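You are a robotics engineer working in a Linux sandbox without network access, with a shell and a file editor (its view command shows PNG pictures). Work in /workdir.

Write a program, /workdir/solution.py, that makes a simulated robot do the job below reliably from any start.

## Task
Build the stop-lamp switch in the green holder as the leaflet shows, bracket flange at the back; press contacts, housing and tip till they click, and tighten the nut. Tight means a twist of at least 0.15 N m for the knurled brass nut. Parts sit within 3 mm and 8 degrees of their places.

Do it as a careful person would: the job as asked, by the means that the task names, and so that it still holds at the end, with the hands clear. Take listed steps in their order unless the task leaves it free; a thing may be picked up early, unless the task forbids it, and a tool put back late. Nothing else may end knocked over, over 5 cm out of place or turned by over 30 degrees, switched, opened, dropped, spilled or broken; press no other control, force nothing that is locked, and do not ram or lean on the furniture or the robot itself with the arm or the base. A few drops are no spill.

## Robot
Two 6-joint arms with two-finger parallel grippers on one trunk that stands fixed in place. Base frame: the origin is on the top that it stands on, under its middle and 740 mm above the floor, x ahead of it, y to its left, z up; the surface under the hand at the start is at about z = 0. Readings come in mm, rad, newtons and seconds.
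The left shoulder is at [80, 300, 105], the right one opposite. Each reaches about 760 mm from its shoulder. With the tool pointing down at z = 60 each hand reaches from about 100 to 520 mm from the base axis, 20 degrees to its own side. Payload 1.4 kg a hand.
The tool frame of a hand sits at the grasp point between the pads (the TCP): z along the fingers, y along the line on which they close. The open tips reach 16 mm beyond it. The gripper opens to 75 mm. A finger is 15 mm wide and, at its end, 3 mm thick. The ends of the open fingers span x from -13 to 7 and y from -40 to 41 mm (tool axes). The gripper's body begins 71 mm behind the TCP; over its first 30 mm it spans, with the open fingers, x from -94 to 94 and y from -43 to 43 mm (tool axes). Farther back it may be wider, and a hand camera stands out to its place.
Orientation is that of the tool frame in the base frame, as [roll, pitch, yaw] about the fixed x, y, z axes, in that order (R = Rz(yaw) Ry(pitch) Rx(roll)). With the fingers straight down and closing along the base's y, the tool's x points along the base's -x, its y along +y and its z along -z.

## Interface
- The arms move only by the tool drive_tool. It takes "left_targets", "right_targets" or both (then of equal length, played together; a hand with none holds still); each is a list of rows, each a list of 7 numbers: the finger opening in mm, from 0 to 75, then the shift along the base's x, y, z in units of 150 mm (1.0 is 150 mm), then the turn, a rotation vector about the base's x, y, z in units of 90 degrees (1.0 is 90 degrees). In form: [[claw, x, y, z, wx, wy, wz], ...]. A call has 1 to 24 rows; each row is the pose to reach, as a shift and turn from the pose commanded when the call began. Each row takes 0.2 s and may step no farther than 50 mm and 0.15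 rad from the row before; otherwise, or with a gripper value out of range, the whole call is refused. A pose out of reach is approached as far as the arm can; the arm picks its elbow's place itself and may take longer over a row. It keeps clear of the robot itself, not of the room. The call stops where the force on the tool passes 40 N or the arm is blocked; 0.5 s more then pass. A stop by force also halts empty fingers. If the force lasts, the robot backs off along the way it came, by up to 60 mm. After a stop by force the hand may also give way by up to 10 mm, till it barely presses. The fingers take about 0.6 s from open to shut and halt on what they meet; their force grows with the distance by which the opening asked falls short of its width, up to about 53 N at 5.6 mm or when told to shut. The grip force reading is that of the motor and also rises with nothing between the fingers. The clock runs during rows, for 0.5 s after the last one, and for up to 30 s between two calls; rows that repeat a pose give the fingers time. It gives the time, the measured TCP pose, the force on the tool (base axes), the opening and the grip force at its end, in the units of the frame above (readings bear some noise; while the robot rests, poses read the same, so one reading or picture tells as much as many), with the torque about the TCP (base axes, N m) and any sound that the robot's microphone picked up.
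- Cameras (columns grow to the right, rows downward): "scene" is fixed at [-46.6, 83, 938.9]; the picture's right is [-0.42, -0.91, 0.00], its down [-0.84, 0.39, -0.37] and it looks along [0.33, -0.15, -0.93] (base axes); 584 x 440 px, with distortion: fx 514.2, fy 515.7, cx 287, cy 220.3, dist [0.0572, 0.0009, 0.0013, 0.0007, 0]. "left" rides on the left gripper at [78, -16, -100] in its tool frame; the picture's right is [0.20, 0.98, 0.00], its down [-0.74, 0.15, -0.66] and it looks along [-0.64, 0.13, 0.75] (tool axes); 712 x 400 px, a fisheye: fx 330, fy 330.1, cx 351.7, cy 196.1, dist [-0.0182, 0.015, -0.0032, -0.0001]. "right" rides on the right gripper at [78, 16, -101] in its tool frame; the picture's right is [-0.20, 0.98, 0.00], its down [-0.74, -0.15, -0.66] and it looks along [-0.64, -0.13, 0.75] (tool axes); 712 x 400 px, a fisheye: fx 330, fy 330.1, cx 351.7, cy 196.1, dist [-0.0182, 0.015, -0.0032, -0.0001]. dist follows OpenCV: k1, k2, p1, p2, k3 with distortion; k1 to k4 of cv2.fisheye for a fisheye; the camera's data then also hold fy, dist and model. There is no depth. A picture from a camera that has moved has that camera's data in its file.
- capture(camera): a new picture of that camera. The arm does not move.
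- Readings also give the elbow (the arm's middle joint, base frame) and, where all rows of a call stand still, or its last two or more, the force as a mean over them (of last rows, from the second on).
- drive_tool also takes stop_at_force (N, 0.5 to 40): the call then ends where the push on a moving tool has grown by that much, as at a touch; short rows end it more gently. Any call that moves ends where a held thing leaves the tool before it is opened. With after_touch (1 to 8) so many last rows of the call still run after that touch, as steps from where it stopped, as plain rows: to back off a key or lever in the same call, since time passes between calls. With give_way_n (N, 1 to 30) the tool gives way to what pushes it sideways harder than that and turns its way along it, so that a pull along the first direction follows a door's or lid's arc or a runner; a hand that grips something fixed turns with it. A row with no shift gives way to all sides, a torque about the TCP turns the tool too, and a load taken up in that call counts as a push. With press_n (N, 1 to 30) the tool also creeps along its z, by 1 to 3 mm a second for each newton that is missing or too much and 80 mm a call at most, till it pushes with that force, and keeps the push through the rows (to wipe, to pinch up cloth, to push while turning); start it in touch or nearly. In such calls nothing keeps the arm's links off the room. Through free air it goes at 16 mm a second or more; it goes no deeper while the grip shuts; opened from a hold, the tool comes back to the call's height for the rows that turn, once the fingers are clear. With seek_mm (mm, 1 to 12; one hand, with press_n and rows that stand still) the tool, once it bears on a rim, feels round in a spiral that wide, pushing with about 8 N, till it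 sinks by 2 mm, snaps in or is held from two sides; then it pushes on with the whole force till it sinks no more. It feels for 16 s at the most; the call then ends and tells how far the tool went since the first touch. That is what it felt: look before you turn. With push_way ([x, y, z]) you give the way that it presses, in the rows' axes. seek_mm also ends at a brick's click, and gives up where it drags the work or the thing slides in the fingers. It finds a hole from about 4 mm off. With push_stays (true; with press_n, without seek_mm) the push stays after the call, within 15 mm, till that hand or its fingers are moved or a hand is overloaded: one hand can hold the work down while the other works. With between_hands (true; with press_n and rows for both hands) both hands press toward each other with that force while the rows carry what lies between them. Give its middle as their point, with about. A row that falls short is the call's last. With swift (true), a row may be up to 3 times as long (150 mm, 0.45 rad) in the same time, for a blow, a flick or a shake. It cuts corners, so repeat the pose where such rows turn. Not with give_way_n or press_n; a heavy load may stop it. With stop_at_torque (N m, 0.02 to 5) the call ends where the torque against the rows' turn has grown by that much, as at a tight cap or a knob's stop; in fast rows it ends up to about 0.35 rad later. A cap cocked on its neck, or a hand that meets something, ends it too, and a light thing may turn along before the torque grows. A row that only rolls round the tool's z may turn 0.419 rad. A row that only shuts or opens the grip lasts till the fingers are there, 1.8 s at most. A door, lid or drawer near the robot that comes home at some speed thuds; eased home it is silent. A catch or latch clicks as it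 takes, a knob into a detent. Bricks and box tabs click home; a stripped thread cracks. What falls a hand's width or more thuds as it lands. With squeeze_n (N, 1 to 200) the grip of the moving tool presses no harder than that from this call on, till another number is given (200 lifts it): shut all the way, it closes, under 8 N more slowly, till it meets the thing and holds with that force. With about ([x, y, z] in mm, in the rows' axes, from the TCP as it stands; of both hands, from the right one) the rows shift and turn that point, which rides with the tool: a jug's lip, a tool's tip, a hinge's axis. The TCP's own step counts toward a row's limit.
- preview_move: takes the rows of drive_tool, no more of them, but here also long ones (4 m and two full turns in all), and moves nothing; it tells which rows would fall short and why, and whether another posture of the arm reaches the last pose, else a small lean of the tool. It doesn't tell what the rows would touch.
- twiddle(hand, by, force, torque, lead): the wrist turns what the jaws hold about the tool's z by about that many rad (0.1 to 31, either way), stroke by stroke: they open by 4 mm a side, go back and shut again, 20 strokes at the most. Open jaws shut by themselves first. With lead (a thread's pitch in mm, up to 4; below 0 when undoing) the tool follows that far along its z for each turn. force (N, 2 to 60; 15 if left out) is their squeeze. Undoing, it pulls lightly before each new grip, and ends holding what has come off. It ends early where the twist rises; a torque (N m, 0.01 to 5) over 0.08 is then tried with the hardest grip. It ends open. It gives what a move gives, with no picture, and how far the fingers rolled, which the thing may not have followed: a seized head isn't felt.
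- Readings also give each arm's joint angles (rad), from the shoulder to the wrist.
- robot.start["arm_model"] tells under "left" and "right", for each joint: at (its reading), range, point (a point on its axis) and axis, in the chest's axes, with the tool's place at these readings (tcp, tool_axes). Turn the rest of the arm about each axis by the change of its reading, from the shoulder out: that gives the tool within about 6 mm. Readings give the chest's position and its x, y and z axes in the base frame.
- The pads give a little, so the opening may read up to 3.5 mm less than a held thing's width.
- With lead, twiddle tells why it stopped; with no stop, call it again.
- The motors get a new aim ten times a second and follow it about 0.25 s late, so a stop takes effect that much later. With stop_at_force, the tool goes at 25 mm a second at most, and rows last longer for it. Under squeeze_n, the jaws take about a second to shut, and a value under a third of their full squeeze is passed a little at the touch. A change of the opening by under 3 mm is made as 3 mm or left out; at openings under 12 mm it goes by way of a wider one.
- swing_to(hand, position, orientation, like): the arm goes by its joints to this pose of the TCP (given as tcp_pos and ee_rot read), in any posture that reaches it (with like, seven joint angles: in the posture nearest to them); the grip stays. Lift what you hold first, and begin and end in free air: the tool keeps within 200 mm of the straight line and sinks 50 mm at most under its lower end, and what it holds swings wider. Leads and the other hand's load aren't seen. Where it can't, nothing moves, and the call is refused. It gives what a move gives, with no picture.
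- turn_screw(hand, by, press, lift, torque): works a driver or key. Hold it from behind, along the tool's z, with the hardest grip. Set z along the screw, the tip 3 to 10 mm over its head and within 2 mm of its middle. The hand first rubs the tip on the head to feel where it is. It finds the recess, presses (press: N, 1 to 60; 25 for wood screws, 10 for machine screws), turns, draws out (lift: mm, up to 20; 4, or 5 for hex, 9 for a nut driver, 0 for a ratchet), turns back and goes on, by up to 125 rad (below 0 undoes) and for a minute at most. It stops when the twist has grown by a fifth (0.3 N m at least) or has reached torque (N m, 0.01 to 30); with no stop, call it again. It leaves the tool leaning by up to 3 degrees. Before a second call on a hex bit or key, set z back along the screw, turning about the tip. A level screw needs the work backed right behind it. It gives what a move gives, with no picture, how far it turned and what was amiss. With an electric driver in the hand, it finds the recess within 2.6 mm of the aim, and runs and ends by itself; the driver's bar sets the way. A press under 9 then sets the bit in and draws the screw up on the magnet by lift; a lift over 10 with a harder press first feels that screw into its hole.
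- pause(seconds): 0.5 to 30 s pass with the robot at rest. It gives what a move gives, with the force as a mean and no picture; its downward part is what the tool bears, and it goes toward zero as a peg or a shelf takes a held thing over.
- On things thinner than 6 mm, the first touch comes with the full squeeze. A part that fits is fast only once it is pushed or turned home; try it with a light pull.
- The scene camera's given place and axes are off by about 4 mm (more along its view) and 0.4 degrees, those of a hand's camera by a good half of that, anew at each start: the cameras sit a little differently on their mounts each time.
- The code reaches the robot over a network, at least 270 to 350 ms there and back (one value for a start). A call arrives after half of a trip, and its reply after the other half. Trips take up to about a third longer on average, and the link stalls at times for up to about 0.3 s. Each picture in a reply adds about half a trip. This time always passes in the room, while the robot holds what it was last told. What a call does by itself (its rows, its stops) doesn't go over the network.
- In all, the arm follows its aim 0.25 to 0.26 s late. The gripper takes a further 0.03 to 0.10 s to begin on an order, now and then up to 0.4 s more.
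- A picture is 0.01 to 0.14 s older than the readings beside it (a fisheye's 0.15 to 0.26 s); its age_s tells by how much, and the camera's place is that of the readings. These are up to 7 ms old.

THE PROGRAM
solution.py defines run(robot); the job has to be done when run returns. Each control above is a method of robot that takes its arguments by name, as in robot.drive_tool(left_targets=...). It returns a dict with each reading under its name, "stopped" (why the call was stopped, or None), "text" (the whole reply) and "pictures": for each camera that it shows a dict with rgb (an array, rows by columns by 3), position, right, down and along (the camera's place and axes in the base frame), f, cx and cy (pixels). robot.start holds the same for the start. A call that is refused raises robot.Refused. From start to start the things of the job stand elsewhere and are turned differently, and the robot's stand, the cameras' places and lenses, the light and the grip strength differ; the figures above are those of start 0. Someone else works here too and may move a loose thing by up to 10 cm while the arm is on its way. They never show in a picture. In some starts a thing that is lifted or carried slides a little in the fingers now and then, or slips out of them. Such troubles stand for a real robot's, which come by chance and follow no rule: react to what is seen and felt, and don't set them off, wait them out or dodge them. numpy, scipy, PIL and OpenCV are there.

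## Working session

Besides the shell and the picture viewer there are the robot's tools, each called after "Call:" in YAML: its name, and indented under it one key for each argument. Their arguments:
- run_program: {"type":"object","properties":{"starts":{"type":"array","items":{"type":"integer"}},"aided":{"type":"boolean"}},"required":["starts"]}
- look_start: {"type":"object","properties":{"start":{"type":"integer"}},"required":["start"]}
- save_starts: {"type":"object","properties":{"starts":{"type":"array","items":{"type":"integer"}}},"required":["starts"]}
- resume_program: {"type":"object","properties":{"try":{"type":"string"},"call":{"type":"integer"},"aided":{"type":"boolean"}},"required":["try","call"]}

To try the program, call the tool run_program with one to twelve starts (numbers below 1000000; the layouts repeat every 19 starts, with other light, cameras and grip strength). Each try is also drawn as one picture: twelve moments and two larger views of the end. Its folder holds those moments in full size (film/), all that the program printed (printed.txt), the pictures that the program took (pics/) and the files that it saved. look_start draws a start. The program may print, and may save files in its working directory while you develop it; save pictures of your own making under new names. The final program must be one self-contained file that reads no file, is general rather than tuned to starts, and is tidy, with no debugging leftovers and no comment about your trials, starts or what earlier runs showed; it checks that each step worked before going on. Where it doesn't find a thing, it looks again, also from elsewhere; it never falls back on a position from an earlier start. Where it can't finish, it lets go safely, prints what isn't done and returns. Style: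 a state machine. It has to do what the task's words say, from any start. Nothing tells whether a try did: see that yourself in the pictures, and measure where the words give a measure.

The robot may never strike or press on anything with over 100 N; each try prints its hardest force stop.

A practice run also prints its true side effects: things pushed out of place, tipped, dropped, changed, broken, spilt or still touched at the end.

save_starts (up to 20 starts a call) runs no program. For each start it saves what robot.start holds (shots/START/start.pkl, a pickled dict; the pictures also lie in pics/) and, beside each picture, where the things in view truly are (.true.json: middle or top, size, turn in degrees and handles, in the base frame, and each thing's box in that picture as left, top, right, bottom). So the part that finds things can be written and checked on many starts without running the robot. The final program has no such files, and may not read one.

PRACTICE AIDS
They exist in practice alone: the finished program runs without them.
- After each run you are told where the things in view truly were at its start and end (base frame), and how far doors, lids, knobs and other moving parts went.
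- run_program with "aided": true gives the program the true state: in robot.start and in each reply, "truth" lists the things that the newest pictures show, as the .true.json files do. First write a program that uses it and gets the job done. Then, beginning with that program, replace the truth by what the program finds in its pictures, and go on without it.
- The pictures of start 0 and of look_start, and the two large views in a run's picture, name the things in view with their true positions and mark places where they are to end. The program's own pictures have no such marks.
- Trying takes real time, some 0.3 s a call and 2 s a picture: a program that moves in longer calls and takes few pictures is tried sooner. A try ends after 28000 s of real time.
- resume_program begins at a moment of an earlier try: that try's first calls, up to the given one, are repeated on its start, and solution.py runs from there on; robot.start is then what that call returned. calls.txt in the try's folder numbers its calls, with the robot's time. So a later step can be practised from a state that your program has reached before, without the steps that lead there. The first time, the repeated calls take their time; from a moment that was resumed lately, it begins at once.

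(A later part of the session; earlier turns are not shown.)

```bash
cd /workdir && cat src/e_bench.py src/f_find.py
```

```text
# ---------------------------------------------------------------------------- the bench

class Floor:
    """Where the cameras have seen bare table, and how high whatever covers the rest may be."""

    CELL = 4
    CORNER = np.array([-120, -640])

    def __init__(self):
        self.free = np.zeros((210, 320), bool)
        self.cells = np.dstack([*np.indices(self.free.shape)]) * self.CELL + self.CORNER
        self.heights = np.zeros(self.free.shape, np.float32)

    def carve(self, view):
        points = np.dstack([self.cells, np.zeros(self.free.shape)])
        pixels = view.project(points)
        rays = unit(points - view.eye)
        bare = sample(cv2.erode(view.tint("table"), np.ones((3, 3))), pixels) > 0.6
        self.free |= bare & view.shows(pixels) & (rays[..., 2] < -0.45) & (rays @ view.pose[:3, 2] > 0.3)

    def outline(self, shape, place, grow):
        """The cells under a shape."""
        mask = np.zeros(self.free.shape, np.uint8)
        for corners in shape.corners:
            hull = cv2.convexHull(np.float32(carry(place, corners)[:, :2] - self.CORNER)[:, ::-1] / self.CELL)
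            cv2.fillConvexPoly(mask, hull.round().astype(np.int32), 1)
        return cv2.distanceTransform(1 - mask, cv2.DIST_L2, 3) <= grow / self.CELL

    def explain(self, shape, place):
        top = min(60, carry(place, np.vstack(shape.corners))[:, 2].max())
        self.free |= self.outline(shape, place, 7 + 0.25 * top)

    def update(self, behind):
        """Large covered patches are the leaflets, leaning back from x = behind on, or the wall."""
        covered = cv2.morphologyEx(np.uint8(~self.free), cv2.MORPH_OPEN, np.ones((3, 3), np.uint8))
        large = cv2.morphologyEx(covered, cv2.MORPH_OPEN, np.ones((15, 15), np.uint8)) > 0
        large = (cv2.dilate(np.uint8(large), np.ones((7, 7), np.uint8)) & covered) > 0
        leaning = large & (self.cells[..., 0] > behind)
        run = np.zeros(self.free.shape)
        for row in range(1, len(run)):
            run[row] = (run[row - 1] + self.CELL) * leaning[row]
        beside = cv2.dilate(np.uint8(self.free & (self.cells[..., 0] > 170)), np.ones((131, 1), np.uint8))
        wall = (np.cumsum(beside, axis=1) == 0) & (self.cells[..., 1] < -440)
        self.small = (covered > 0) & ~large
        self.heights = np.where(wall, 600, np.maximum(run * 1.45, 36 * self.small).clip(0, 270))
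        self.beyond = cv2.erode(np.uint8(large), np.ones((7, 7), np.uint8)) > 0
        self.levels = np.r_[5:45:10, 50:300:15]
        self.gaps = np.array([cv2.distanceTransform(np.uint8(self.heights < level), cv2.DIST_L2, 5)
                              for level in self.levels]) * self.CELL - self.CELL / 2

    def cell(self, points):
        row, column = ((np.asarray(points)[..., :2] - self.CORNER) / self.CELL).round().astype(int).T
        return row.clip(0, self.free.shape[0] - 1), column.clip(0, self.free.shape[1] - 1)

    def distance(self, points):
        """About how far the points are from the things that no model explains."""
        aside = self.gaps[(slice(None), *self.cell(points))]
        above = points[:, 2] - self.levels[:, None] - 5
        return np.where(aside > 0, np.hypot(aside, above.clip(0)), above).min(axis=0)


class Bench:
    """The two arms, all that is known to stand on the table, and safe ways between it."""

    def __init__(self, robot):
        self.robot = robot
        self.right, self.left = Arm(robot, "right"), Arm(robot, "left")
        self.floor = Floor()
        self.things = {"mast": (MAST, pose())}
        for arm in (self.right, self.left):
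            self.things[arm.side + " foot"] = (FOOT, pose([*arm.base[:2], 0]))
        self.held = {}
        self.ceiling = 55

    @property
    def holder(self):
        return self.things["holder"][1]

    def other(self, arm):
        return self.left if arm is self.right else self.right

    def put(self, name, shape, place):
        self.things[name] = (shape, place)

    def loads(self):
        return [(self.held[arm.side][0], arm.tool @ self.held[arm.side][1])
                for arm in (self.right, self.left) if arm.side in self.held]

    def look(self, arm):
        view = arm.look()
        view.other_hands = self.other(arm).solids()
        return view

    def look_from_above(self):
        view = View(self.robot.capture(camera="scene")["pictures"]["scene"])
        view.other_hands = self.right.solids() + self.left.solids()
        return view

    def support(self, point):
        """The height of the fixtures' top, or of the table, under a point."""
        top, foot = np.array([[point[0], point[1], 40.0]]), np.array([point[0], point[1], 0.0])
        shares = [shape.first_hits(carry(inverse(place), top), carry(inverse(place), foot), 0)[0]
                  for shape, place in self.fixtures()]
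        return 40 * (1 - min([1] + shares))

    def fixtures(self):
        return [self.things[name] for name in ("holder", "rack", "stand") if name in self.things]

    def near(self, point, radius, skip=()):
        """The things that come within about a radius of a point."""
        found = []
        for name, (shape, place) in self.things.items():
            local = (point - place[:3, 3]) @ place[:3, :3]
            if name not in skip and norm(local - local.clip(shape.low, shape.high)) < radius:
                found.append((shape, place))
        return found

    def distance(self, points, skip=(), limit=60):
        """The least distance of some points from the known things."""
        middle = points.mean(axis=0)
        radius = np.linalg.norm(points - middle, axis=1).max()
        return min([limit] + [shape.distance(carry(inverse(place), points)).min()
                              for shape, place in self.near(middle, radius + limit, skip)])

    def room(self, points, skip=(), limit=60):
        """The least distance of some points from all that stands on the table."""
        return min(self.distance(points, skip, limit), self.floor.distance(points).min())

    def finger_gap(self, tool, opening, skip=(), things=None):
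        """How far the fingers keep from the table and the known things, finely measured."""
        fingers = [tool @ place for place in finger_places(opening)]
        points = np.vstack([carry(place, FINGER_SKIN) for place in fingers])
        least = min(8, points[:, 2].min()) if things is None else 8
        for shape, place in self.near(tool[:3, 3], 75 + opening / 2, skip) if things is None else things:
            local = carry(inverse(place), points)
            local = local[((local > shape.low - 8) & (local < shape.high + 8)).all(axis=1)]
            apart = shape.distance(local).min() if len(local) else 8
            if apart < least + 3 and shape not in (MAST, FOOT):
                skin = shape.skin(2)
                skin = skin[((skin > local.min(axis=0) - 8) & (skin < local.max(axis=0) + 8)).all(axis=1)] if len(local) else skin
                apart = min([apart] + [FINGER.distance(carry(inverse(finger) @ place, skin)).min(initial=8) for finger in fingers])
            least = min(least, apart)
        return float(least)

    def body_gap(self, arm, joints, skip=()):
        """How far the palm, the camera and the links keep from the table and the things."""
        palm = carry(arm.true.forward(joints)[0], arm.palm.skin(18))
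        balls = arm.balls(joints)[3:]
        return float(min(palm[:, 2].min(), self.room(palm, skip),
                         self.room(balls, (arm.side + " foot",), 100) - LINK_RADIUS))

    def arm_gap(self, arm, joints, other_joints=None):
        """How far one arm keeps from the other, less the distance that the robot itself wants."""
        other = self.other(arm)
        other_joints = other.joints if other_joints is None else other_joints
        gaps = [cKDTree(other.balls(other_joints)).query(arm.balls(joints))[0].min() - 2 * LINK_RADIUS]
        for a, p, b, q in ((arm, joints, other, other_joints), (other, other_joints, arm, joints)):
            hand = np.vstack([carry(place, shape.skin(18)) for shape, place in a.solids(a.true.forward(p)[0])])
            gaps.append(cKDTree(b.balls(q)).query(hand)[0].min() - LINK_RADIUS)
            tool = b.true.forward(q)[0]
            if a is arm and np.linalg.norm(hand - tool[:3, 3], axis=1).min() < 220:
                gaps += [shape.distance(carry(inverse(place), hand)).min() for shape, place in b.solids(tool)]
        return float(min(gaps)) - 12

    def clearance(self, arm, joints):
        """How far an arm in a posture, with its load, keeps from everything."""
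        tool = arm.true.forward(joints)[0]
        solids = arm.solids(tool, max(arm.opening, arm.grip))[:2]
        if arm.side in self.held:
            shape, seat = self.held[arm.side]
            solids.append((shape, tool @ seat))
        points = np.vstack([carry(place, shape.skin(7)) for shape, place in solids])
        return min(points[:, 2].min() - self.ceiling, self.room(points), self.body_gap(arm, joints),
                   self.arm_gap(arm, joints))

    def raised(self, arm, joints, rise, inward=0):
        """A posture with the hand higher and nearer the arm's base, leaning if it has to."""
        tool = arm.true.forward(joints)[0]
        radial = unit((tool[:3, 3] - arm.base) * [1, 1, 0])
        for lean in np.arange(0, 60, 4) * DEG:
            aim = nudged(tool, np.r_[rise * Z - inward * radial, np.cross(radial, Z) * lean])
            result = arm.true.solve(aim, joints)
            if arm.true.room(result) > 0.02:
                return result
        return None

    def path_clear(self, arm, waypoints, margin):
        """Whether the way keeps the margin; near its ends, as much of it as they have."""
        postures = [waypoints[0]]
        for a, b in zip(waypoints, waypoints[1:]):
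            count = int(np.abs((b - a) * [450, 400, 350, 250, 200, 130]).max() / 14) + 1
            postures += [a + (b - a) * (i + 1) / count for i in range(count)]
        ends = [self.clearance(arm, joints) for joints in (postures[0], postures[-1])]
        count = len(postures) - 1
        for index in sorted(range(1, count), key=lambda i: -(i & -i)):
            needed = min(margin, ends[0] + 2 * index - 3, ends[1] + 2 * (count - index) - 3)
            if self.clearance(arm, postures[index]) < needed:
                return False
        return True

    def route(self, arm, goal, margin=14, start=None):
        """Joint waypoints from where the arm is to a posture, over and round the things."""
        start = arm.joints if start is None else start
        if self.path_clear(arm, [start, goal], margin):
            return [goal]
        heights = [arm.true.forward(joints)[0][2, 3] for joints in (start, goal)]
        for inward, level in itertools.product((0, 60, 130), (70, 100, 130, 165, 210)):
            vias = []
            for joints, height in zip((start, goal), heights):
                top = self.raised(arm, joints, max(level - height, 0))
                radius = norm((arm.true.forward(joints)[0][:3, 3] - arm.base)[:2])
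                pull = min(inward, radius - 200)
                vias.append([top, self.raised(arm, top, 0, pull)] if pull > 0 and top is not None else [top])
            path = vias[0] + vias[1][::-1] + [goal]
            if all(joints is not None for joints in path) and self.path_clear(arm, [start] + path, margin):
                return path
        return None

    def go(self, arm, goal, margin=14):
        """Takes an arm to a posture, after the other arm has made room if it must."""
        path = None if self.arm_gap(arm, goal) < 5 else self.route(arm, goal, margin)
        other = self.other(arm)
        if path is None and np.abs(other.joints - self.parking(other)).max() > 0.15:
            aside = self.route(other, self.parking(other), 8)
            if aside is not None:
                other.travel(aside)
                path = self.route(arm, goal, margin)
        if path is None:
            path = self.route(arm, goal, 4)
        if path is not None:
            arm.travel(path)
        return path is not None

    def parking(self, arm):
        point = arm.base * [1, 1, 0] + [190, 70 * (arm is self.left), 125]
        return arm.reach(pose(point, arm.attitude(point, 0)))

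    def outlook(self, arm, target, distance, spin=0.0, tilt=0.0, lean=0.0, sight=(0, -0.25, 1)):
        """A free posture in which the camera sees a point in the given direction of its own."""
        for farther in (0, 20, 45, 80):
            for extra in np.arange(0, 50, 4) * DEG:
                rotation = arm.attitude(target, spin, lean + extra, tilt)
                eye = target - (distance + farther) * rotation @ arm.mount[:3, :3] @ unit(sight)
                joints = arm.reach(pose(eye - rotation @ arm.mount[:3, 3], rotation))
                if joints is not None:
                    if self.clearance(arm, joints) > 16:
                        return joints
                    break
        return None


# ---------------------------------------------------------------------------- finding things

def lying_flat(shift, yaw):
    """Firmness of a pose that may slide and turn on the table."""
    return stiffness([shift, shift, 0.05], [0.001, 0.001, yaw])


def blobs(view, tint, height, smallest, largest):
    """Places of the patches of a colour whose area, in mm^2 at that height, is in a range."""
    mask = np.uint8(view.tint(tint) > 0.5)
    _, _, stats, centres = cv2.connectedComponentsWithStats(mask)
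    found = []
    for area, pixel in zip(stats[1:, 4], centres[1:]):
        if area >= 3 and view.ray(pixel)[2] < -0.35:
            point = view.at_height(pixel, height)
            if smallest <= area * (norm(point - view.eye) / view.focal[0]) ** 2 <= largest:
                found.append(point)
    return found


def holder_candidates(view):
    """Poses of the holder that the scene picture allows, the likeliest first."""
    fits = []
    for point in blobs(view, "green", 20, 400, 4500):
        if not 120 < point[0] < 520 or abs(point[1]) > 450:
            continue
        place = pose(point * [1, 1, 0])
        pixel = view.project(place[:3, 3])
        search = Search(view, pixel, 12, span_in(view, HOLDER, place))
        tries = [(*search.peak(search.edge_scores(HOLDER, place @ spun(Z, yaw))), yaw)
                 for yaw in np.arange(-45, 46, 5) * DEG]
        score, shift, yaw = max(tries, key=lambda t: t[0])
        start = pose(view.at_height(pixel + shift, 0), turn(Z * yaw))
        fit = fit_thing([view], HOLDER, start, lying_flat(5, 0.1), reaches=NARROW)
        fits.append((score + fit.agreement, fit.pose))
    return sorted(fits, key=lambda f: -f[0])


def register(bench, view, names=("holder", "rack", "stand"), rough=False):
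    """Fits a hand camera's pose to the fixtures in its picture; False if they don't show."""
    others = [thing for name, thing in bench.things.items() if name not in names] + bench.loads()
    fixtures = [bench.things[name] for name in names if name in bench.things]
    counts = [len(view.seen_edges(*thing, others)[0]) * (norm(thing[1][:3, 3] - view.eye) < 330)
              for thing in fixtures]
    if sum(counts) < 70 and not rough:
        return False
    clearest = fixtures[int(np.argmax(counts))]
    fixtures = [thing for thing, count in zip(fixtures, counts) if count or rough]
    prior, fits = view.pose, []
    for depth, radius in ((0, 56), (-7, 56), (7, 56)) if rough else ((0, 0), (0, 16), (-3, 16), (3, 16)):
        view.pose = shifted(prior, depth * unit(clearest[1][:3, 3] - prior[:3, 3]))
        if radius:
            aim_camera(view, *clearest, radius, np.arange(-8, 9, 2) * DEG if rough else (0,))
        firmness = stiffness(12, 0.06) if rough else stiffness(2, 0.01)
        fits.append(fit_camera(view, fixtures, firmness, others, prior=None if rough else prior))
        if fits[-1].agreement > 0.78:
            break
    fit = max(fits, key=lambda f: f.agreement)
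    view.registered = fit.agreement > 0.55 and fit.count > 70
    view.pose = fit.pose if view.registered else prior
    note("register", view.arm.side, len(fits), round(fit.agreement, 2), fit.count, show(gap(fit.pose, prior)))  # dev
    if view.registered:
        view.arm.learn(view, fit.information)
    return view.registered


def colour_of(bench, view, kind, name):
    """Where a picture has the kind's colour, where it is open, and where known things have it too."""
    known = [thing for key, thing in bench.things.items() if key != name]
    opened = np.float32(1 - (cv2.dilate(view.mask(view.hands()), np.ones((7, 7), np.uint8)) | view.blind))
    alike = view.mask(known, tint=kind.tint) | view.mask([t for t in known if t[0].tints[0] is None])
    if kind.tint == "white":
        alike |= view.mask(known, tint="grey")
    alike = np.float32(cv2.dilate(alike, np.ones((3, 3), np.uint8)))
    return view.tint(kind.tint) * opened * (1 - alike), opened, alike


def seeds(bench, view, kind, name):
    """Places, at the height of the kind's middle, where a picture shows a patch that may be it."""
    colour = colour_of(bench, view, kind, name)[0]
    mask = cv2.morphologyEx(np.uint8(colour > 0.45), cv2.MORPH_CLOSE, np.ones((3, 3), np.uint8))
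    _, _, stats, centres = cv2.connectedComponentsWithStats(mask)
    height, found = carry(kind.rests[0], kind.centre)[2], []
    for area, pixel in zip(stats[1:, 4], centres[1:]):
        if area < 6 or view.ray(pixel)[2] > -0.5:
            continue
        point = view.at_height(pixel, height)
        share = area / (view.scale_at(point) * kind.size) ** 2
        near = -30 < point[0] < bench.holder[0, 3] + 230 and -420 < point[1] - bench.holder[1, 3] < 350
        if 0.035 < share < 1.6 and near and not bench.floor.beyond[bench.floor.cell(point)]:
            found.append(point)
    return found


def view_merit(view, kind, point):
    """How well a picture shows a thing at a place: large, from above and uncovered."""
    ring = point + kind.size / 2 * np.array([[0, 0, 0], [1, 0, 0], [-1, 0, 0], [0, 1, 0], [0, -1, 0]])
    free = view.shows(view.project(ring), 6) & ~view.hidden(ring, (), 2)
    steep = -unit(point - view.eye)[2]
    return view.scale_at(point) * free[0] * free.mean() ** 3 * min(1, 1.4 * steep) ** 2


class Finder:
    """Tries poses of one thing on the part of a picture around a point."""

    def __init__(self, bench, view, kind, name, point, radius):
        self.bench, self.view, self.kind = bench, view, kind
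        self.pixel, scale = view.project(point), view.scale_at(point)
        self.search = Search(view, self.pixel, radius * scale + 2, 0.75 * kind.size * scale + 12)
        colour, opened, self.alike = colour_of(bench, view, kind, name)
        self.colour, self.opened = self.search.cut(colour), self.search.cut(opened * (1 - self.alike))
        self.others = bench.near(point, 90, skip=(name,))

    def fill(self, place):
        return self.search.fill_scores(self.kind.shape, place, self.kind.tint, self.colour, self.opened)

    def slide(self, place):
        """The best score of a pose slid over its level, and that pose."""
        score, shift = self.search.peak(self.search.edge_scores(self.kind.shape, place) + 0.6 * self.fill(place))
        middle = carry(place, self.kind.centre)
        return score, shifted(place, self.view.at_height(self.view.project(middle) + shift, middle[2]) - middle)

    def judge(self, place, tilt=2 * DEG):
        """Fits a pose to the edges; its score from 0 to 1 and the fitted pose."""
        firmness = stiffness([3, 3, 0.7], [tilt, tilt, 0.15 if self.kind.fold else 0.03 + 0.1 * abs(place[2, 0])])
        fit = fit_thing([self.view], self.kind.shape, place, firmness, self.others, (4, 3, 2.2, 1.6, 1.6))
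        shift = np.round(self.view.project(carry(fit.pose, self.kind.centre)) - self.pixel).astype(int)
        shift = shift.clip(-self.search.radius, self.search.radius)
        middle = carry(fit.pose, self.kind.centre)
        centred = shifted(fit.pose, self.view.at_height(self.view.project(middle) - shift, middle[2]) - middle)
        fill = self.fill(centred)[shift[1] + self.search.radius, shift[0] + self.search.radius]
        outline = self.view.mask([(self.kind.shape, fit.pose)])
        share = 0.45 * (1 - (outline * self.alike).sum() / (outline.sum() + 1))
        return float((0.55 * fit.agreement * min(1, fit.count / 25) + share * fill) / (0.6 + 0.89 * share)), fit.pose

    def best(self, rests, levels=None):
        """The best of all turns of some rests, on the table or on a fixture."""
        tries = []
        for rest in rests:
            height = carry(rest, self.kind.centre)[2]
            for level in self.levels(height) if levels is None else levels:
                foot = self.view.at_height(self.pixel, level + height) - height * Z
                tries += [self.slide(pose(foot, turn(Z * yaw)) @ rest) for yaw in self.kind.yaws(rest)]
        tries.sort(key=lambda t: -t[0])
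        return max((self.judge(place) for _, place in tries[:4]), key=lambda t: t[0])

    def levels(self, height):
        levels = {0.0}
        for level in (0, 8, 20):
            top = self.bench.support(self.view.at_height(self.pixel, level + height))
            if abs(top - level) < 7:
                levels.add(round(top, 1))
        return levels


def homes(bench, kind):
    """Poses on the fixtures that are made for a kind of part."""
    rack, stand = (bench.things.get(name, (None, None))[1] for name in ("rack", "stand"))
    places = {"contact": [(rack, (0, y, 6)) for y in (-42, -4, 4, 42)],
              "plunger": [(rack, (0, y, 14.9)) for y in (-37.3, 37.3)],
              "washer": [(stand, (0, -32.3, 17))] + [(stand, (0, y, 4.9)) for y in (-12, -4, 4, 11)],
              "bracket": [(stand, (0, 31.6, 28))]}
    return [shifted(fixture, fixture[:3, :3] @ point) for key, entries in places.items() if KINDS[key] is kind
            for fixture, point in entries if fixture is not None]


def clusters(bench, views, kind, name):
    """One point for each place where the pictures show the kind's colour."""
    points = [(view_merit(view, kind, point), point) for view in views for point in seeds(bench, view, kind, name)]
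    kept = []
    for merit, point in sorted(points, key=lambda p: -p[0]):
        if merit > 0.3 and all(norm(point - other) > 4 + 0.25 * kind.size for other in kept):
            kept.append(point)
    return kept


def sighting(bench, views, kind, name, point, rests, levels=None):
    """The thing's best pose near a point, scored in the two pictures that show it best."""
    ranked = sorted(views, key=lambda view: -view_merit(view, kind, point))[:2]
    ranked = [view for view in ranked if view_merit(view, kind, point) > 0.3]
    if not ranked:
        return 0.0, None
    score, place = Finder(bench, ranked[0], kind, name, point, 3 + 0.25 * kind.size).best(rests, levels)
    if len(ranked) > 1 and score > 0.25:
        finder = Finder(bench, ranked[1], kind, name, carry(place, kind.centre), 2.5)
        score = 0.6 * score + 0.4 * finder.judge(finder.slide(place)[1])[0]
    return score, place


def candidates(bench, views, kind, name, rests, levels=None):
    return [sighting(bench, views, kind, name, point, rests, levels) for point in clusters(bench, views, kind, name)]


def locate_fixture(bench, views, name):
    """The pose of the rack or the stand that best fits all pictures of it, or None."""
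    kind, fits = KINDS[name], []
    for score, place in sorted(candidates(bench, views, kind, name, [pose()], [0.0]), key=lambda f: -f[0])[:4]:
        if score > 0.5:
            place = pose(place[:3, 3] * [1, 1, 0], turn(Z * heading(place[:3, 0])))
            near = [view for view in views if view.registered and view_merit(view, kind, place[:3, 3]) > 0.4]
            fits.append(fit_thing(near, kind.shape, place, lying_flat(4, 0.05), bench.near(place[:3, 3], 150)))
    note("fixture", name, [(round(f.agreement, 2), f.count, show_pose(bench, f.pose)) for f in fits])  # dev
    fit = max(fits, key=lambda f: f.agreement, default=None)
    return fit.pose if fit is not None and fit.agreement > 0.45 else None


def locate(bench, views, kind, name, any_rest=False):
    """Searches the pictures for a part; its pose, or None."""
    twins = [place[:3, 3] for key, (shape, place) in bench.things.items() if key != name and shape is kind.shape]

    def ranked(found):
        return sorted((f for f in found if f[0] > 0 and all(norm(f[1][:3, 3] - twin) > 8 for twin in twins)),
                      key=lambda f: -f[0])

    found = ranked(sighting(bench, views, kind, name, carry(home, kind.centre), [pose()], [home[2, 3]])
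                   for home in homes(bench, kind))
    if not found or found[0][0] < 0.68:
        rests = [rest for rest in kind.rests if steadiness(kind, rest) > 0.09] if any_rest else kind.rests[:1]
        found = ranked(found + candidates(bench, views, kind, name, rests))
    note("locate", name, len(found), [(round(s, 2), show_pose(bench, p)) for s, p in found[:3]])  # dev
    return found[0][1] if found and found[0][0] > 0.55 else None
```

```bash
cd /workdir && cat src/g_plan.py src/h_setup.py exp/devtail.py dev.py ed.py sheet.py
```

```text
# ---------------------------------------------------------------------------- choosing grips

FINGER_ENDS = np.vstack([carry(place, FINGER.corners[0]) for place in finger_places(0)])
STOPOVER_COST = 5.0


class Site:
    """A pose in which a part is taken or left, the lift above it and how far it may fall."""

    def __init__(self, name, kind, place, lift, drop=0.0, taking=False, lean_cost=1.0):
        self.name, self.kind, self.place = name, kind, place
        self.lift, self.drop, self.taking, self.lean_cost = lift, drop, taking, lean_cost
        self.onward = 0.0

    def holds(self, arm, grips):
        """For each grip, the ways of holding here that pass the quick tests, cheapest first."""
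        poses = np.array([grip.pose for grip in grips])
        widths = np.array([grip.width for grip in grips])
        result = {}
        for place in self.kind.variants(self.place):
            tools, rooms = place @ poses, {}
            ends = (tools[:, 2, :3] @ FINGER_ENDS.T).min(axis=1) + tools[:, 2, 3]
            ends = ends - np.abs(tools[:, 2, 1]) * (widths / 2 + 2) + self.drop
            for index in np.flatnonzero((tools[:, 2, 2] < -0.48) & (np.abs(tools[:, 2, 1]) < 0.5) & (ends > -0.3)):
                tool = tools[index]
                key = tuple(tool[:3, :2].round(3).ravel())
                if key not in rooms:
                    rooms[key] = min(arm.true.room(arm.true.guess(shifted(tool, lift * Z)) - arm.true.errors[:6])
                                     for lift in (0, self.lift))
                if rooms[key] > 0.01:
                    lean = np.arccos(min(1, -tool[2, 2])) / (25 * DEG)
                    cost = self.lean_cost * lean ** 2 + 6 * max(0, 0.16 - rooms[key]) + 2 * abs(tool[2, 1])
                    result.setdefault(grips[index], []).append(Hold(self, arm, grips[index], place, cost))
        return {grip: sorted(holds, key=lambda hold: hold.cost) for grip, holds in result.items()}


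class Hold:
    """One grip on a part at one site: where the tool is then and what that costs."""

    def __init__(self, site, arm, grip, place, cost):
        self.site, self.arm, self.grip, self.place, self.cost = site, arm, grip, place, cost
        self.tool = place @ grip.pose
        self.twin = inverse(site.place) @ place
        self.checked, self.opening, self.drop = False, grip.width + 8, 0.0

    def rank(self, doubt):
        return self.cost + (0 if self.checked else doubt)

    def check(self, bench):
        """Adds what tight room costs; infinite where the hand doesn't fit."""
        site, width, skip = self.site, self.grip.width, (self.site.name,)
        self.checked, plain, self.cost = True, self.cost, np.inf
        if site.taking and bench.finger_gap(self.tool, width + 1.5, things=[(site.kind.shape, self.place)]) < 0:
            return
        flat = np.ptp(carry(self.place, site.kind.corners)[:, 2]) < 3
        spares, best = (9, 6, 4.5) if site.taking else (5, 3.6), np.inf
        for spare, drop in itertools.product(spares, np.linspace(0, site.drop, 4 if site.drop else 1)):
            extra = 0.25 * (spares[0] - spare) + 0.2 * drop
            if extra >= best:
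                continue
            tool = shifted(self.tool, drop * Z)
            near = min(bench.finger_gap(tool, opening, skip) for opening in (width, width + spare))
            if near < (-0.3 if flat else 0.4):
                continue
            aside = min(bench.finger_gap(shifted(tool, lift * Z), width + spare, skip) for lift in (3, 8, 16))
            tips = np.vstack([carry(tool @ place, FINGER.skin(7)) for place in finger_places(width + spare)])
            unknown = bench.floor.distance(tips).min()
            extra += 0.4 * max(0, 1.5 - near) + 0.6 * max(0, 4 - aside) + 0.5 * max(0, 5 - unknown)
            if aside > 0.4 and unknown > -3 and extra < best:
                best, self.opening, self.drop = extra, width + spare, drop
        postures = [self.arm.reach(shifted(self.tool, lift * Z)) for lift in (0, site.lift / 2, site.lift)
                    if np.isfinite(best)]
        if postures and all(joints is not None for joints in postures):
            body = min(bench.body_gap(self.arm, joints, skip) for joints in postures)
            self.cost = plain + best + 0.15 * max(0, 15 - body) if body > 3 else np.inf


def cheapest(bench, choices, most=np.inf):
    """Of (cost, lists of holds) choices about the cheapest, as its cost and one hold of each list."""
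    for checks in range(1200):
        doubt = 0.4 + 0.012 * checks
        live = [(cost + sum(holds[0].rank(doubt) for holds in lists), cost, lists) for cost, lists in choices
                if cost + sum(holds[0].cost for holds in lists) < most]
        if not live:
            break
        total, _, lists = min(live, key=lambda choice: choice[0])
        unchecked = [holds for holds in lists if not holds[0].checked]
        if not unchecked:
            return total, [holds[0] for holds in lists]
        unchecked[-1][0].check(bench)
        unchecked[-1].sort(key=lambda hold: hold.rank(doubt))
    return np.inf, None


def cheapest_move(bench, arm, source, targets, most=np.inf):
    """The cheapest pair of holds, with the same grip, at the source and at one of the targets."""
    takes = source.holds(arm, source.kind.grips)
    choices = [(site.onward + grip.cost, [takes[grip], leaves]) for site in targets if takes
               for grip, leaves in site.holds(arm, list(takes)).items()]
    return cheapest(bench, choices, most)


def free_spot(bench, arm, name, kind):
    """A bare place on the table where this hand leaves a part for the right hand."""
    spots = [np.array([x, y, 0.0]) for x in range(120, 420, 12) for y in range(-330, 100, 12)]

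    def cost(spot):
        radius = norm((spot - bench.right.base)[:2])
        room = bench.room(np.array([spot + 3 * Z]), (name,), 90) - kind.size / 2
        stretch = max(0, norm((spot - arm.base)[:2]) - 380)
        return 3 * max(0, 55 - room) + 0.6 * abs(radius - 255) + stretch + 0.15 * norm(spot - bench.holder[:3, 3])

    return min(spots, key=cost)


def steadiness(kind, rest):
    """The tilt that a resting part takes without falling over; a round one may roll."""
    corners = carry(rest, kind.corners)
    feet = corners[corners[:, 2] < 0.25][:, :2]
    if kind.fold == 0 and abs(rest[2, 2]) < 0.5:
        return np.ptp(feet, axis=0).max() / kind.size
    margin = cv2.pointPolygonTest(cv2.convexHull(np.float32(feet)), (0.0, 0.0), True)
    return margin / carry(rest, kind.centre)[2]


def stopovers(bench, arm, seat):
    """Sites on the table from which a part gets to its seat, with the cost of the way on."""
    name, kind = seat.name, seat.kind
    spot = free_spot(bench, arm, name, kind)
    sites = [Site(name, kind, pose(spot, turn(Z * yaw)) @ rest, 30, drop=1.0)
             for rest in kind.rests if steadiness(kind, rest) > 0.41 for yaw in kind.yaws(rest)[::2]]
    holds = {site: site.holds(bench.right, kind.grips) for site in sites}
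    ahead = {grip: grip.cost + cheapest(bench, [(0, [ends])])[0]
             for grip, ends in seat.holds(bench.right, [g for g in kind.grips if g.cost < 0.85]).items()}
    for site in sites:
        site.onward = np.inf
    for _ in range(3):
        for site in sites:
            site.onward = min([site.onward] + [STOPOVER_COST + starts[0].cost + ahead[grip]
                                               for grip, starts in holds[site].items() if grip in ahead])
        ahead = {}
        for site in sites:
            for grip, ends in holds[site].items():
                ahead[grip] = min(ahead.get(grip, np.inf), grip.cost + ends[0].cost + site.onward)
    return [site for site in sites if np.isfinite(site.onward)]


def watch_posture(bench, shape, place, busy):
    """A posture in which the left camera sees a part and the holder from the side."""
    arm, target = bench.left, carry(place, np.vstack(shape.corners).mean(axis=0))
    right_eye = (bench.right.true.forward(busy[0])[0] @ bench.right.mount)[:3, 3]
    covers = bench.right.solids(bench.right.true.forward(busy[0])[0]) + bench.near(target, 200)
    lowest = carry(place, shape.skin(3))
    lowest = lowest[lowest[:, 2] < lowest[:, 2].min() + 14]
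    marks = carry(bench.holder, HOLDER.points[HOLDER.points[:, 2] > 7][::12]) + 0.5 * Z

    def merit(eye):
        shares = []
        for points in (lowest, marks):
            hidden = np.zeros(len(points), bool)
            for thing, at in covers:
                hidden |= thing.hides(carry(inverse(at), points), carry(inverse(at), eye), -0.3)
            shares.append(1 - hidden.mean())
        across = np.sin(angle_between(eye - target, right_eye - target))
        return shares[0] * min(1, 2 * shares[1]) * across * (200 / norm(eye - target)) ** 0.7

    def fits(joints):
        camera = inverse(arm.true.forward(joints)[0] @ arm.mount)
        seen = unit(carry(camera, [target, bench.holder[:3, 3]]))
        framed = (np.abs(seen[:, 0]) < 0.62) & (seen[:, 1] > -0.4) & (seen[:, 1] < -0.1 + 0.6 * np.abs(seen[:, 0]))
        return (framed.all() and (seen[:, 2] > 0).all() and bench.clearance(arm, joints) > 10
                and min(bench.arm_gap(arm, joints, other) for other in busy) > 14)

    toward = heading(arm.base - target)
    eyes = [target + distance * np.array([np.cos(toward + a) * np.cos(e), np.sin(toward + a) * np.cos(e), np.sin(e)])
            for distance in (175, 225) for a in np.arange(-75, 46, 15) * DEG for e in np.array([16, 26, 36, 46]) * DEG]
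    staying = merit((arm.tool @ arm.mount)[:3, 3]) if fits(arm.joints) else 0
    for value, eye in sorted(((merit(eye), eye) for eye in eyes), key=lambda e: -e[0]):
        if staying > 0.8 * value:
            break
        for lean, spin in itertools.product(np.arange(10, 71, 12) * DEG, np.array([0, -35, 35, -70, 70, -100, 100]) * DEG):
            rotation = arm.attitude(eye, spin, lean)
            sight = (rotation @ arm.mount[:3, :3]).T @ unit(target - eye)
            if sight[2] > 0.7 and sight[1] < 0.3:
                joints = arm.reach(pose(eye - rotation @ arm.mount[:3, 3], rotation))
                if joints is not None and fits(joints):
                    return joints
    return arm.joints if staying else None


# ---------------------------------------------------------------------------- getting ready

class Trouble(Exception):
    """A step could not be done."""


CALIBRATION_LOOKS = [(255, 0, 0, 0, 0), (230, 50, 0, 0, 0.3), (200, 95, 0, 0, 0), (205, 20, 20, 5, -0.4),
                     (205, -45, 0, 0, -0.3), (200, -95, 0, 0, 0), (205, -20, -18, 5, 0.4), (200, 0, 0, 22, 0)]


def fit_mounts(bench):
    """Draws both hands back and finds their cameras' seats from the open and the narrow fingers."""
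    for arm in (bench.right, bench.left):
        views = [(View(bench.robot.start["pictures"][arm.side]), arm.opening)]
        arm.grip = 14.0
        arm.travel([bench.parking(arm)])
        views.append((arm.look(), arm.opening))
        score = arm.fit_mount(views)
        note(arm.side, "mount", round(score, 2), arm.mount[:3, 3].round(2))  # dev


def calibrate(bench, arm):
    """Looks at the holder from many postures to learn the arm's errors; gives the pictures."""
    views = []
    for distance, spin, tilt, lean, aside in CALIBRATION_LOOKS:
        goal = bench.outlook(arm, carry(bench.holder, 15 * Z), distance, spin * DEG * arm.sign,
                             tilt * DEG, lean * DEG, (aside, -0.22, 1))
        if goal is not None and bench.go(arm, goal):
            view = bench.look(arm)
            if (len(arm.sightings) > 3 and register(bench, view)) or register(bench, view, rough=True):
                views.append(view)
    return views


def look_at(bench, arm, target, distance=225, spins=(0, 50, -50, 100)):
    """A picture of a place on the table, or None if the hand can't get a view of it."""
    for spin in spins:
        goal = bench.outlook(arm, target, distance, spin * DEG * arm.sign, sight=(0, -0.17, 1))
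        if goal is not None and bench.go(arm, goal):
            view = bench.look(arm)
            register(bench, view)
            return view
    return None


def sweep(bench, arm, shift=0):
    """Pictures of the arm's half of the table."""
    views = []
    for index, y in enumerate((-270, -140, -10) if arm is bench.right else (120, 250)):
        for x in (130, 260, 390)[::1 if index % 2 == 0 else -1]:
            target = np.array([x + shift, bench.holder[1, 3] + y - shift, 0])
            target[0] = max(target[0], arm.base[0] + np.sqrt(max(0, 160 ** 2 - (target[1] - arm.base[1]) ** 2)))
            spins = (60, 100, 0, -60) if x < 200 else (0, 50, -50, 100)
            views.append(look_at(bench, arm, target, spins=spins[::-1] if shift else spins))
    return [view for view in views if view is not None]


# ---- development tail (not part of the final program)
import pickle, os, sys, time, io, traceback
np.set_printoptions(precision=2, suppress=True, linewidth=200)
_log = None
class Dev: calls = 0; n = 0; state = ""; job = None; stop = None; ck = 0; snaps = True; truth = None
def note(*a):
    global _log
    if _log is None: _log = open(Dev.logname if hasattr(Dev, "logname") else "log.txt", "a")
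    _log.write(f"[{Dev.calls}] " + " ".join(str(x) for x in a) + "\n"); _log.flush()
def show(g): return "(" + " ".join("%.1f" % v for v in g[:3]) + " | " + " ".join("%.1f" % v for v in g[3:] / DEG) + ")"
def show_pose(bench, p):
    q = inverse(bench.holder) @ p
    return "<%.1f %.1f %.1f t%.0f y%.0f>" % (*q[:3, 3], np.arccos(np.clip(q[2, 2], -1, 1)) / DEG, heading(q[:3, 0]) / DEG)
def show_hold(bench, h):
    t = h.tool
    return "{%s %s c%.1f lean%.0f close%.0f w%.1f open%.1f drop%.1f tip%s}" % (h.arm.side, show_pose(bench, h.place), h.cost, np.arccos(min(1, -t[2, 2])) / DEG, heading(t[:3, 1]) / DEG, h.grip.width, h.opening, h.drop, carry(h.grip.pose, TIP * Z).round(1))
def overlay(view, things, centre, half, size=300, others=()):
    sc = size / (2 * half); c = view.project(centre); x0, y0 = c - half
    M = np.array([[sc, 0, -x0 * sc], [0, sc, -y0 * sc]])
    o = cv2.warpAffine(view.rgb[..., ::-1], M, (size, size), flags=cv2.INTER_CUBIC); raw = o.copy()
    for s, t in things:
        p, _ = view.seen_edges(s, t, others)
        for u in view.project(carry(t, p)) @ M[:, :2].T + M[:, 2]: cv2.circle(o, (int(u[0] * 8), int(u[1] * 8)), 7, (0, 0, 255), -1, cv2.LINE_AA, 3)
    return np.vstack([raw, o])
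def view_data(v):
    return dict(rgb=v.rgb, f=v.focal[0], fy=v.focal[1], cx=v.middle[0], cy=v.middle[1], dist=v.dist, model="fisheye" if v.fisheye else "x",
                position=v.pose[:3, 3], right=v.pose[:3, 0], down=v.pose[:3, 1], along=v.pose[:3, 2])
def snap(job, views, things):
    if not Dev.snaps: return
    os.makedirs("snap", exist_ok=True); shape, place = things[0]
    c = carry(place, np.vstack(shape.corners)); mid = (c.min(0) + c.max(0)) / 2; r = max(14, 0.75 * norm(np.ptp(c, axis=0)))
    others = [t for t in job.bench.near(mid, 90) if t[0] is not shape or norm(t[1][:3, 3] - place[:3, 3]) > 8]
    name = "snap/%04d_%s_%s" % (Dev.calls, job.step.name.replace(" ", ""), Dev.state)
    cv2.imwrite(name + ".jpg", np.hstack([overlay(v, things, mid, r * v.scale_at(mid), others=others) for v in views]), [1, 90])
    dump(dict(views=views, things=dict(job.bench.things), part=things[0], held=dict(job.bench.held)), name + ".pkl")
def _registry():
    g = globals(); reg = {}
    for k, v in list(g.items()):
        if isinstance(v, Shape) or (isinstance(v, type) and v.__module__ == Shape.__module__): reg[k] = v
    for k, K in KINDS.items():
        reg["kind " + k] = K; reg.setdefault("shape " + k, K.shape)
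    for s in STEPS: reg["step " + s.name] = s
    return reg
class _P(pickle.Pickler):
    def __init__(s, f, arms=True): super().__init__(f); s.ids = {id(v): k for k, v in reversed(_registry().items())}; s.arms = arms
    def persistent_id(s, o):
        if isinstance(o, Proxy): return "robot"
        if isinstance(o, Arm) and not s.arms: return "none"
        if isinstance(o, View): return ("view", view_data(o), {k: v for k, v in o.__dict__.items() if k not in ("tints", "rgb", "blind")})
        return s.ids.get(id(o))
class _U(pickle.Unpickler):
    def persistent_load(s, k):
        if k == "robot": return s.robot
        if k == "none": return None
        if isinstance(k, tuple):
            v = View(k[1]); v.__dict__.update(k[2]); return v
        return s.reg[k]
def dump(o, path, arms=False):
    with open(path, "wb") as f: _P(f, arms).dump(o)
def load(path, robot=None):
    u = _U(open(path, "rb")); u.robot = robot; u.reg = _registry(); return u.load()
def trace(arm, batch):
    with open("trace.pkl", "ab") as f: pickle.dump(dict(call=Dev.calls, side=arm.side, state=Dev.state, before=arm.command, batch=np.array(batch), read=arm.read, way=arm.way, reply={k: v for k, v in arm.reply.items() if k != "pictures"}), f)
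class Done(BaseException): pass
def checkpoint(job, state):
    Dev.state = state.__name__; Dev.job = job
    name = job.todo[0].name.replace(" ", "") if job.todo else "end"
    note("==", Dev.state, name, "t=%.0f cpu=%.0f" % (job.bench.right.reply["t"], time.process_time()))
    if Dev.snaps:
        os.makedirs("ck", exist_ok=True)
        dump(dict(job=job, state=Dev.state, calls=Dev.calls), "ck/%04d_%s_%s.pkl" % (Dev.calls, name, Dev.state), True)
    if Dev.stop and Dev.stop(name, Dev.state): raise Done()
class Proxy:
    def __init__(s, robot): s.r, s.start, s.Refused = robot, robot.start, robot.Refused
    def __getattr__(s, k):
        f = getattr(s.r, k)
        def call(**kw):
            Dev.calls += 1
            r = f(**kw)
            if r.get("stopped"): note("STOPPED", k, r["stopped"])
            extra = {a: b for a, b in r.items() if not a.startswith(("left_", "right_", "chest", "right joints", "left joints")) and a not in ("t", "text", "pictures", "stopped", "truth", "taken")}
            if extra: note("EXTRA", k, extra)
            return r
        return call
def run(robot):
    cfg = {}
    exec(open("/workdir/exp/cfg.py").read(), globals(), cfg)
    Dev.stop = cfg.get("stop"); p = Proxy(robot)
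    try:
        if "arm_model" not in robot.start or robot.start["t"] > 0:
            d = load(cfg["resume"], p); job = d["job"]; Dev.calls = d["calls"]
            if "hook" in cfg: cfg["hook"](job)
            job.run(getattr(job, cfg.get("state") or d["state"]))
        else:
            Job(p).run()
    except Done: pass
    except Exception:
        note(traceback.format_exc()); print(traceback.format_exc()[-900:])
import glob,pickle,json,sys,time
for f in sorted(glob.glob('/workdir/src/*.py'))+['/workdir/exp/devtail.py']: exec(compile(open(f).read(),f,'exec'))
from tools import grid
Dev.logname='/dev/stdout';Dev.snaps=False
def note(*a): print(*a)
def truth(n):
    T={}
    for f in glob.glob(f'/workdir/shots/{n%19}/pics/*.true.json'):
        for t in json.load(open(f))['things']: T[t['name'].split()[-1] if 'switch plunger' not in t['name'] else 'x']=t
    return T
def trace(*a): pass
def traces(path):
    f=open(path,'rb');L=[]
    while True:
        try: L.append(pickle.load(f))
        except EOFError: return L
def plot(series,w=1200,h=190,step=5):
    im=np.full((h,w,3),255,np.uint8);lo=min(np.min(s) for s,_ in series);hi=max(np.max(s) for s,_ in series)
    Y=lambda v:h-6-(v-lo)/(hi-lo+1e-9)*(h-12)
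    for g in np.arange(np.ceil(lo/step)*step,hi,step): cv2.line(im,(0,int(Y(g))),(w,int(Y(g))),(200,200,200) if g else (120,120,120),1)
    for s,c in series:
        P=np.int32(np.c_[np.linspace(6,w-6,len(s)),Y(np.array(s))]*8);cv2.polylines(im,[P],False,c,1,cv2.LINE_AA,3)
        for p in P: cv2.circle(im,tuple(map(int,p)),14,c,-1,cv2.LINE_AA,3)
    im[-1]=0;return im
def sub(f,a,b,c=1):
    f='/workdir/src/'+f if '/' not in f else f
    s=open(f).read(); assert a in s,(f,a); open(f,'w').write(s.replace(a,b,c))
def between(f,a,b,new):
    f='/workdir/src/'+f if '/' not in f else f
    s=open(f).read(); i=s.index(a); j=s.index(b,i+1) if b else len(s); open(f,'w').write(s[:i]+new+s[j:])
import sys,cv2,numpy as np,glob,os
# sheet.py out cols scale x0,y0,x1,y1 files...
out,cols,sc,box=sys.argv[1],int(sys.argv[2]),float(sys.argv[3]),sys.argv[4]
ims=[]
for f in sys.argv[5:]:
    im=cv2.imread(f)
    if box!='-':
        x0,y0,x1,y1=map(int,box.split(','));im=im[y0:y1,x0:x1]
    im=cv2.resize(im,None,fx=sc,fy=sc,interpolation=cv2.INTER_CUBIC)
    cv2.putText(im,os.path.basename(f)[:-4],(3,16),0,0.55,(0,0,255),2);ims.append(im)
h=max(i.shape[0] for i in ims);w=max(i.shape[1] for i in ims)
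ims=[cv2.copyMakeBorder(i,0,h-i.shape[0],0,w-i.shape[1],0) for i in ims]
while len(ims)%cols: ims.append(ims[0]*0)
cv2.imwrite('v/'+out+'.png',np.vstack([np.hstack(ims[k:k+cols]) for k in range(0,len(ims),cols)]))
```

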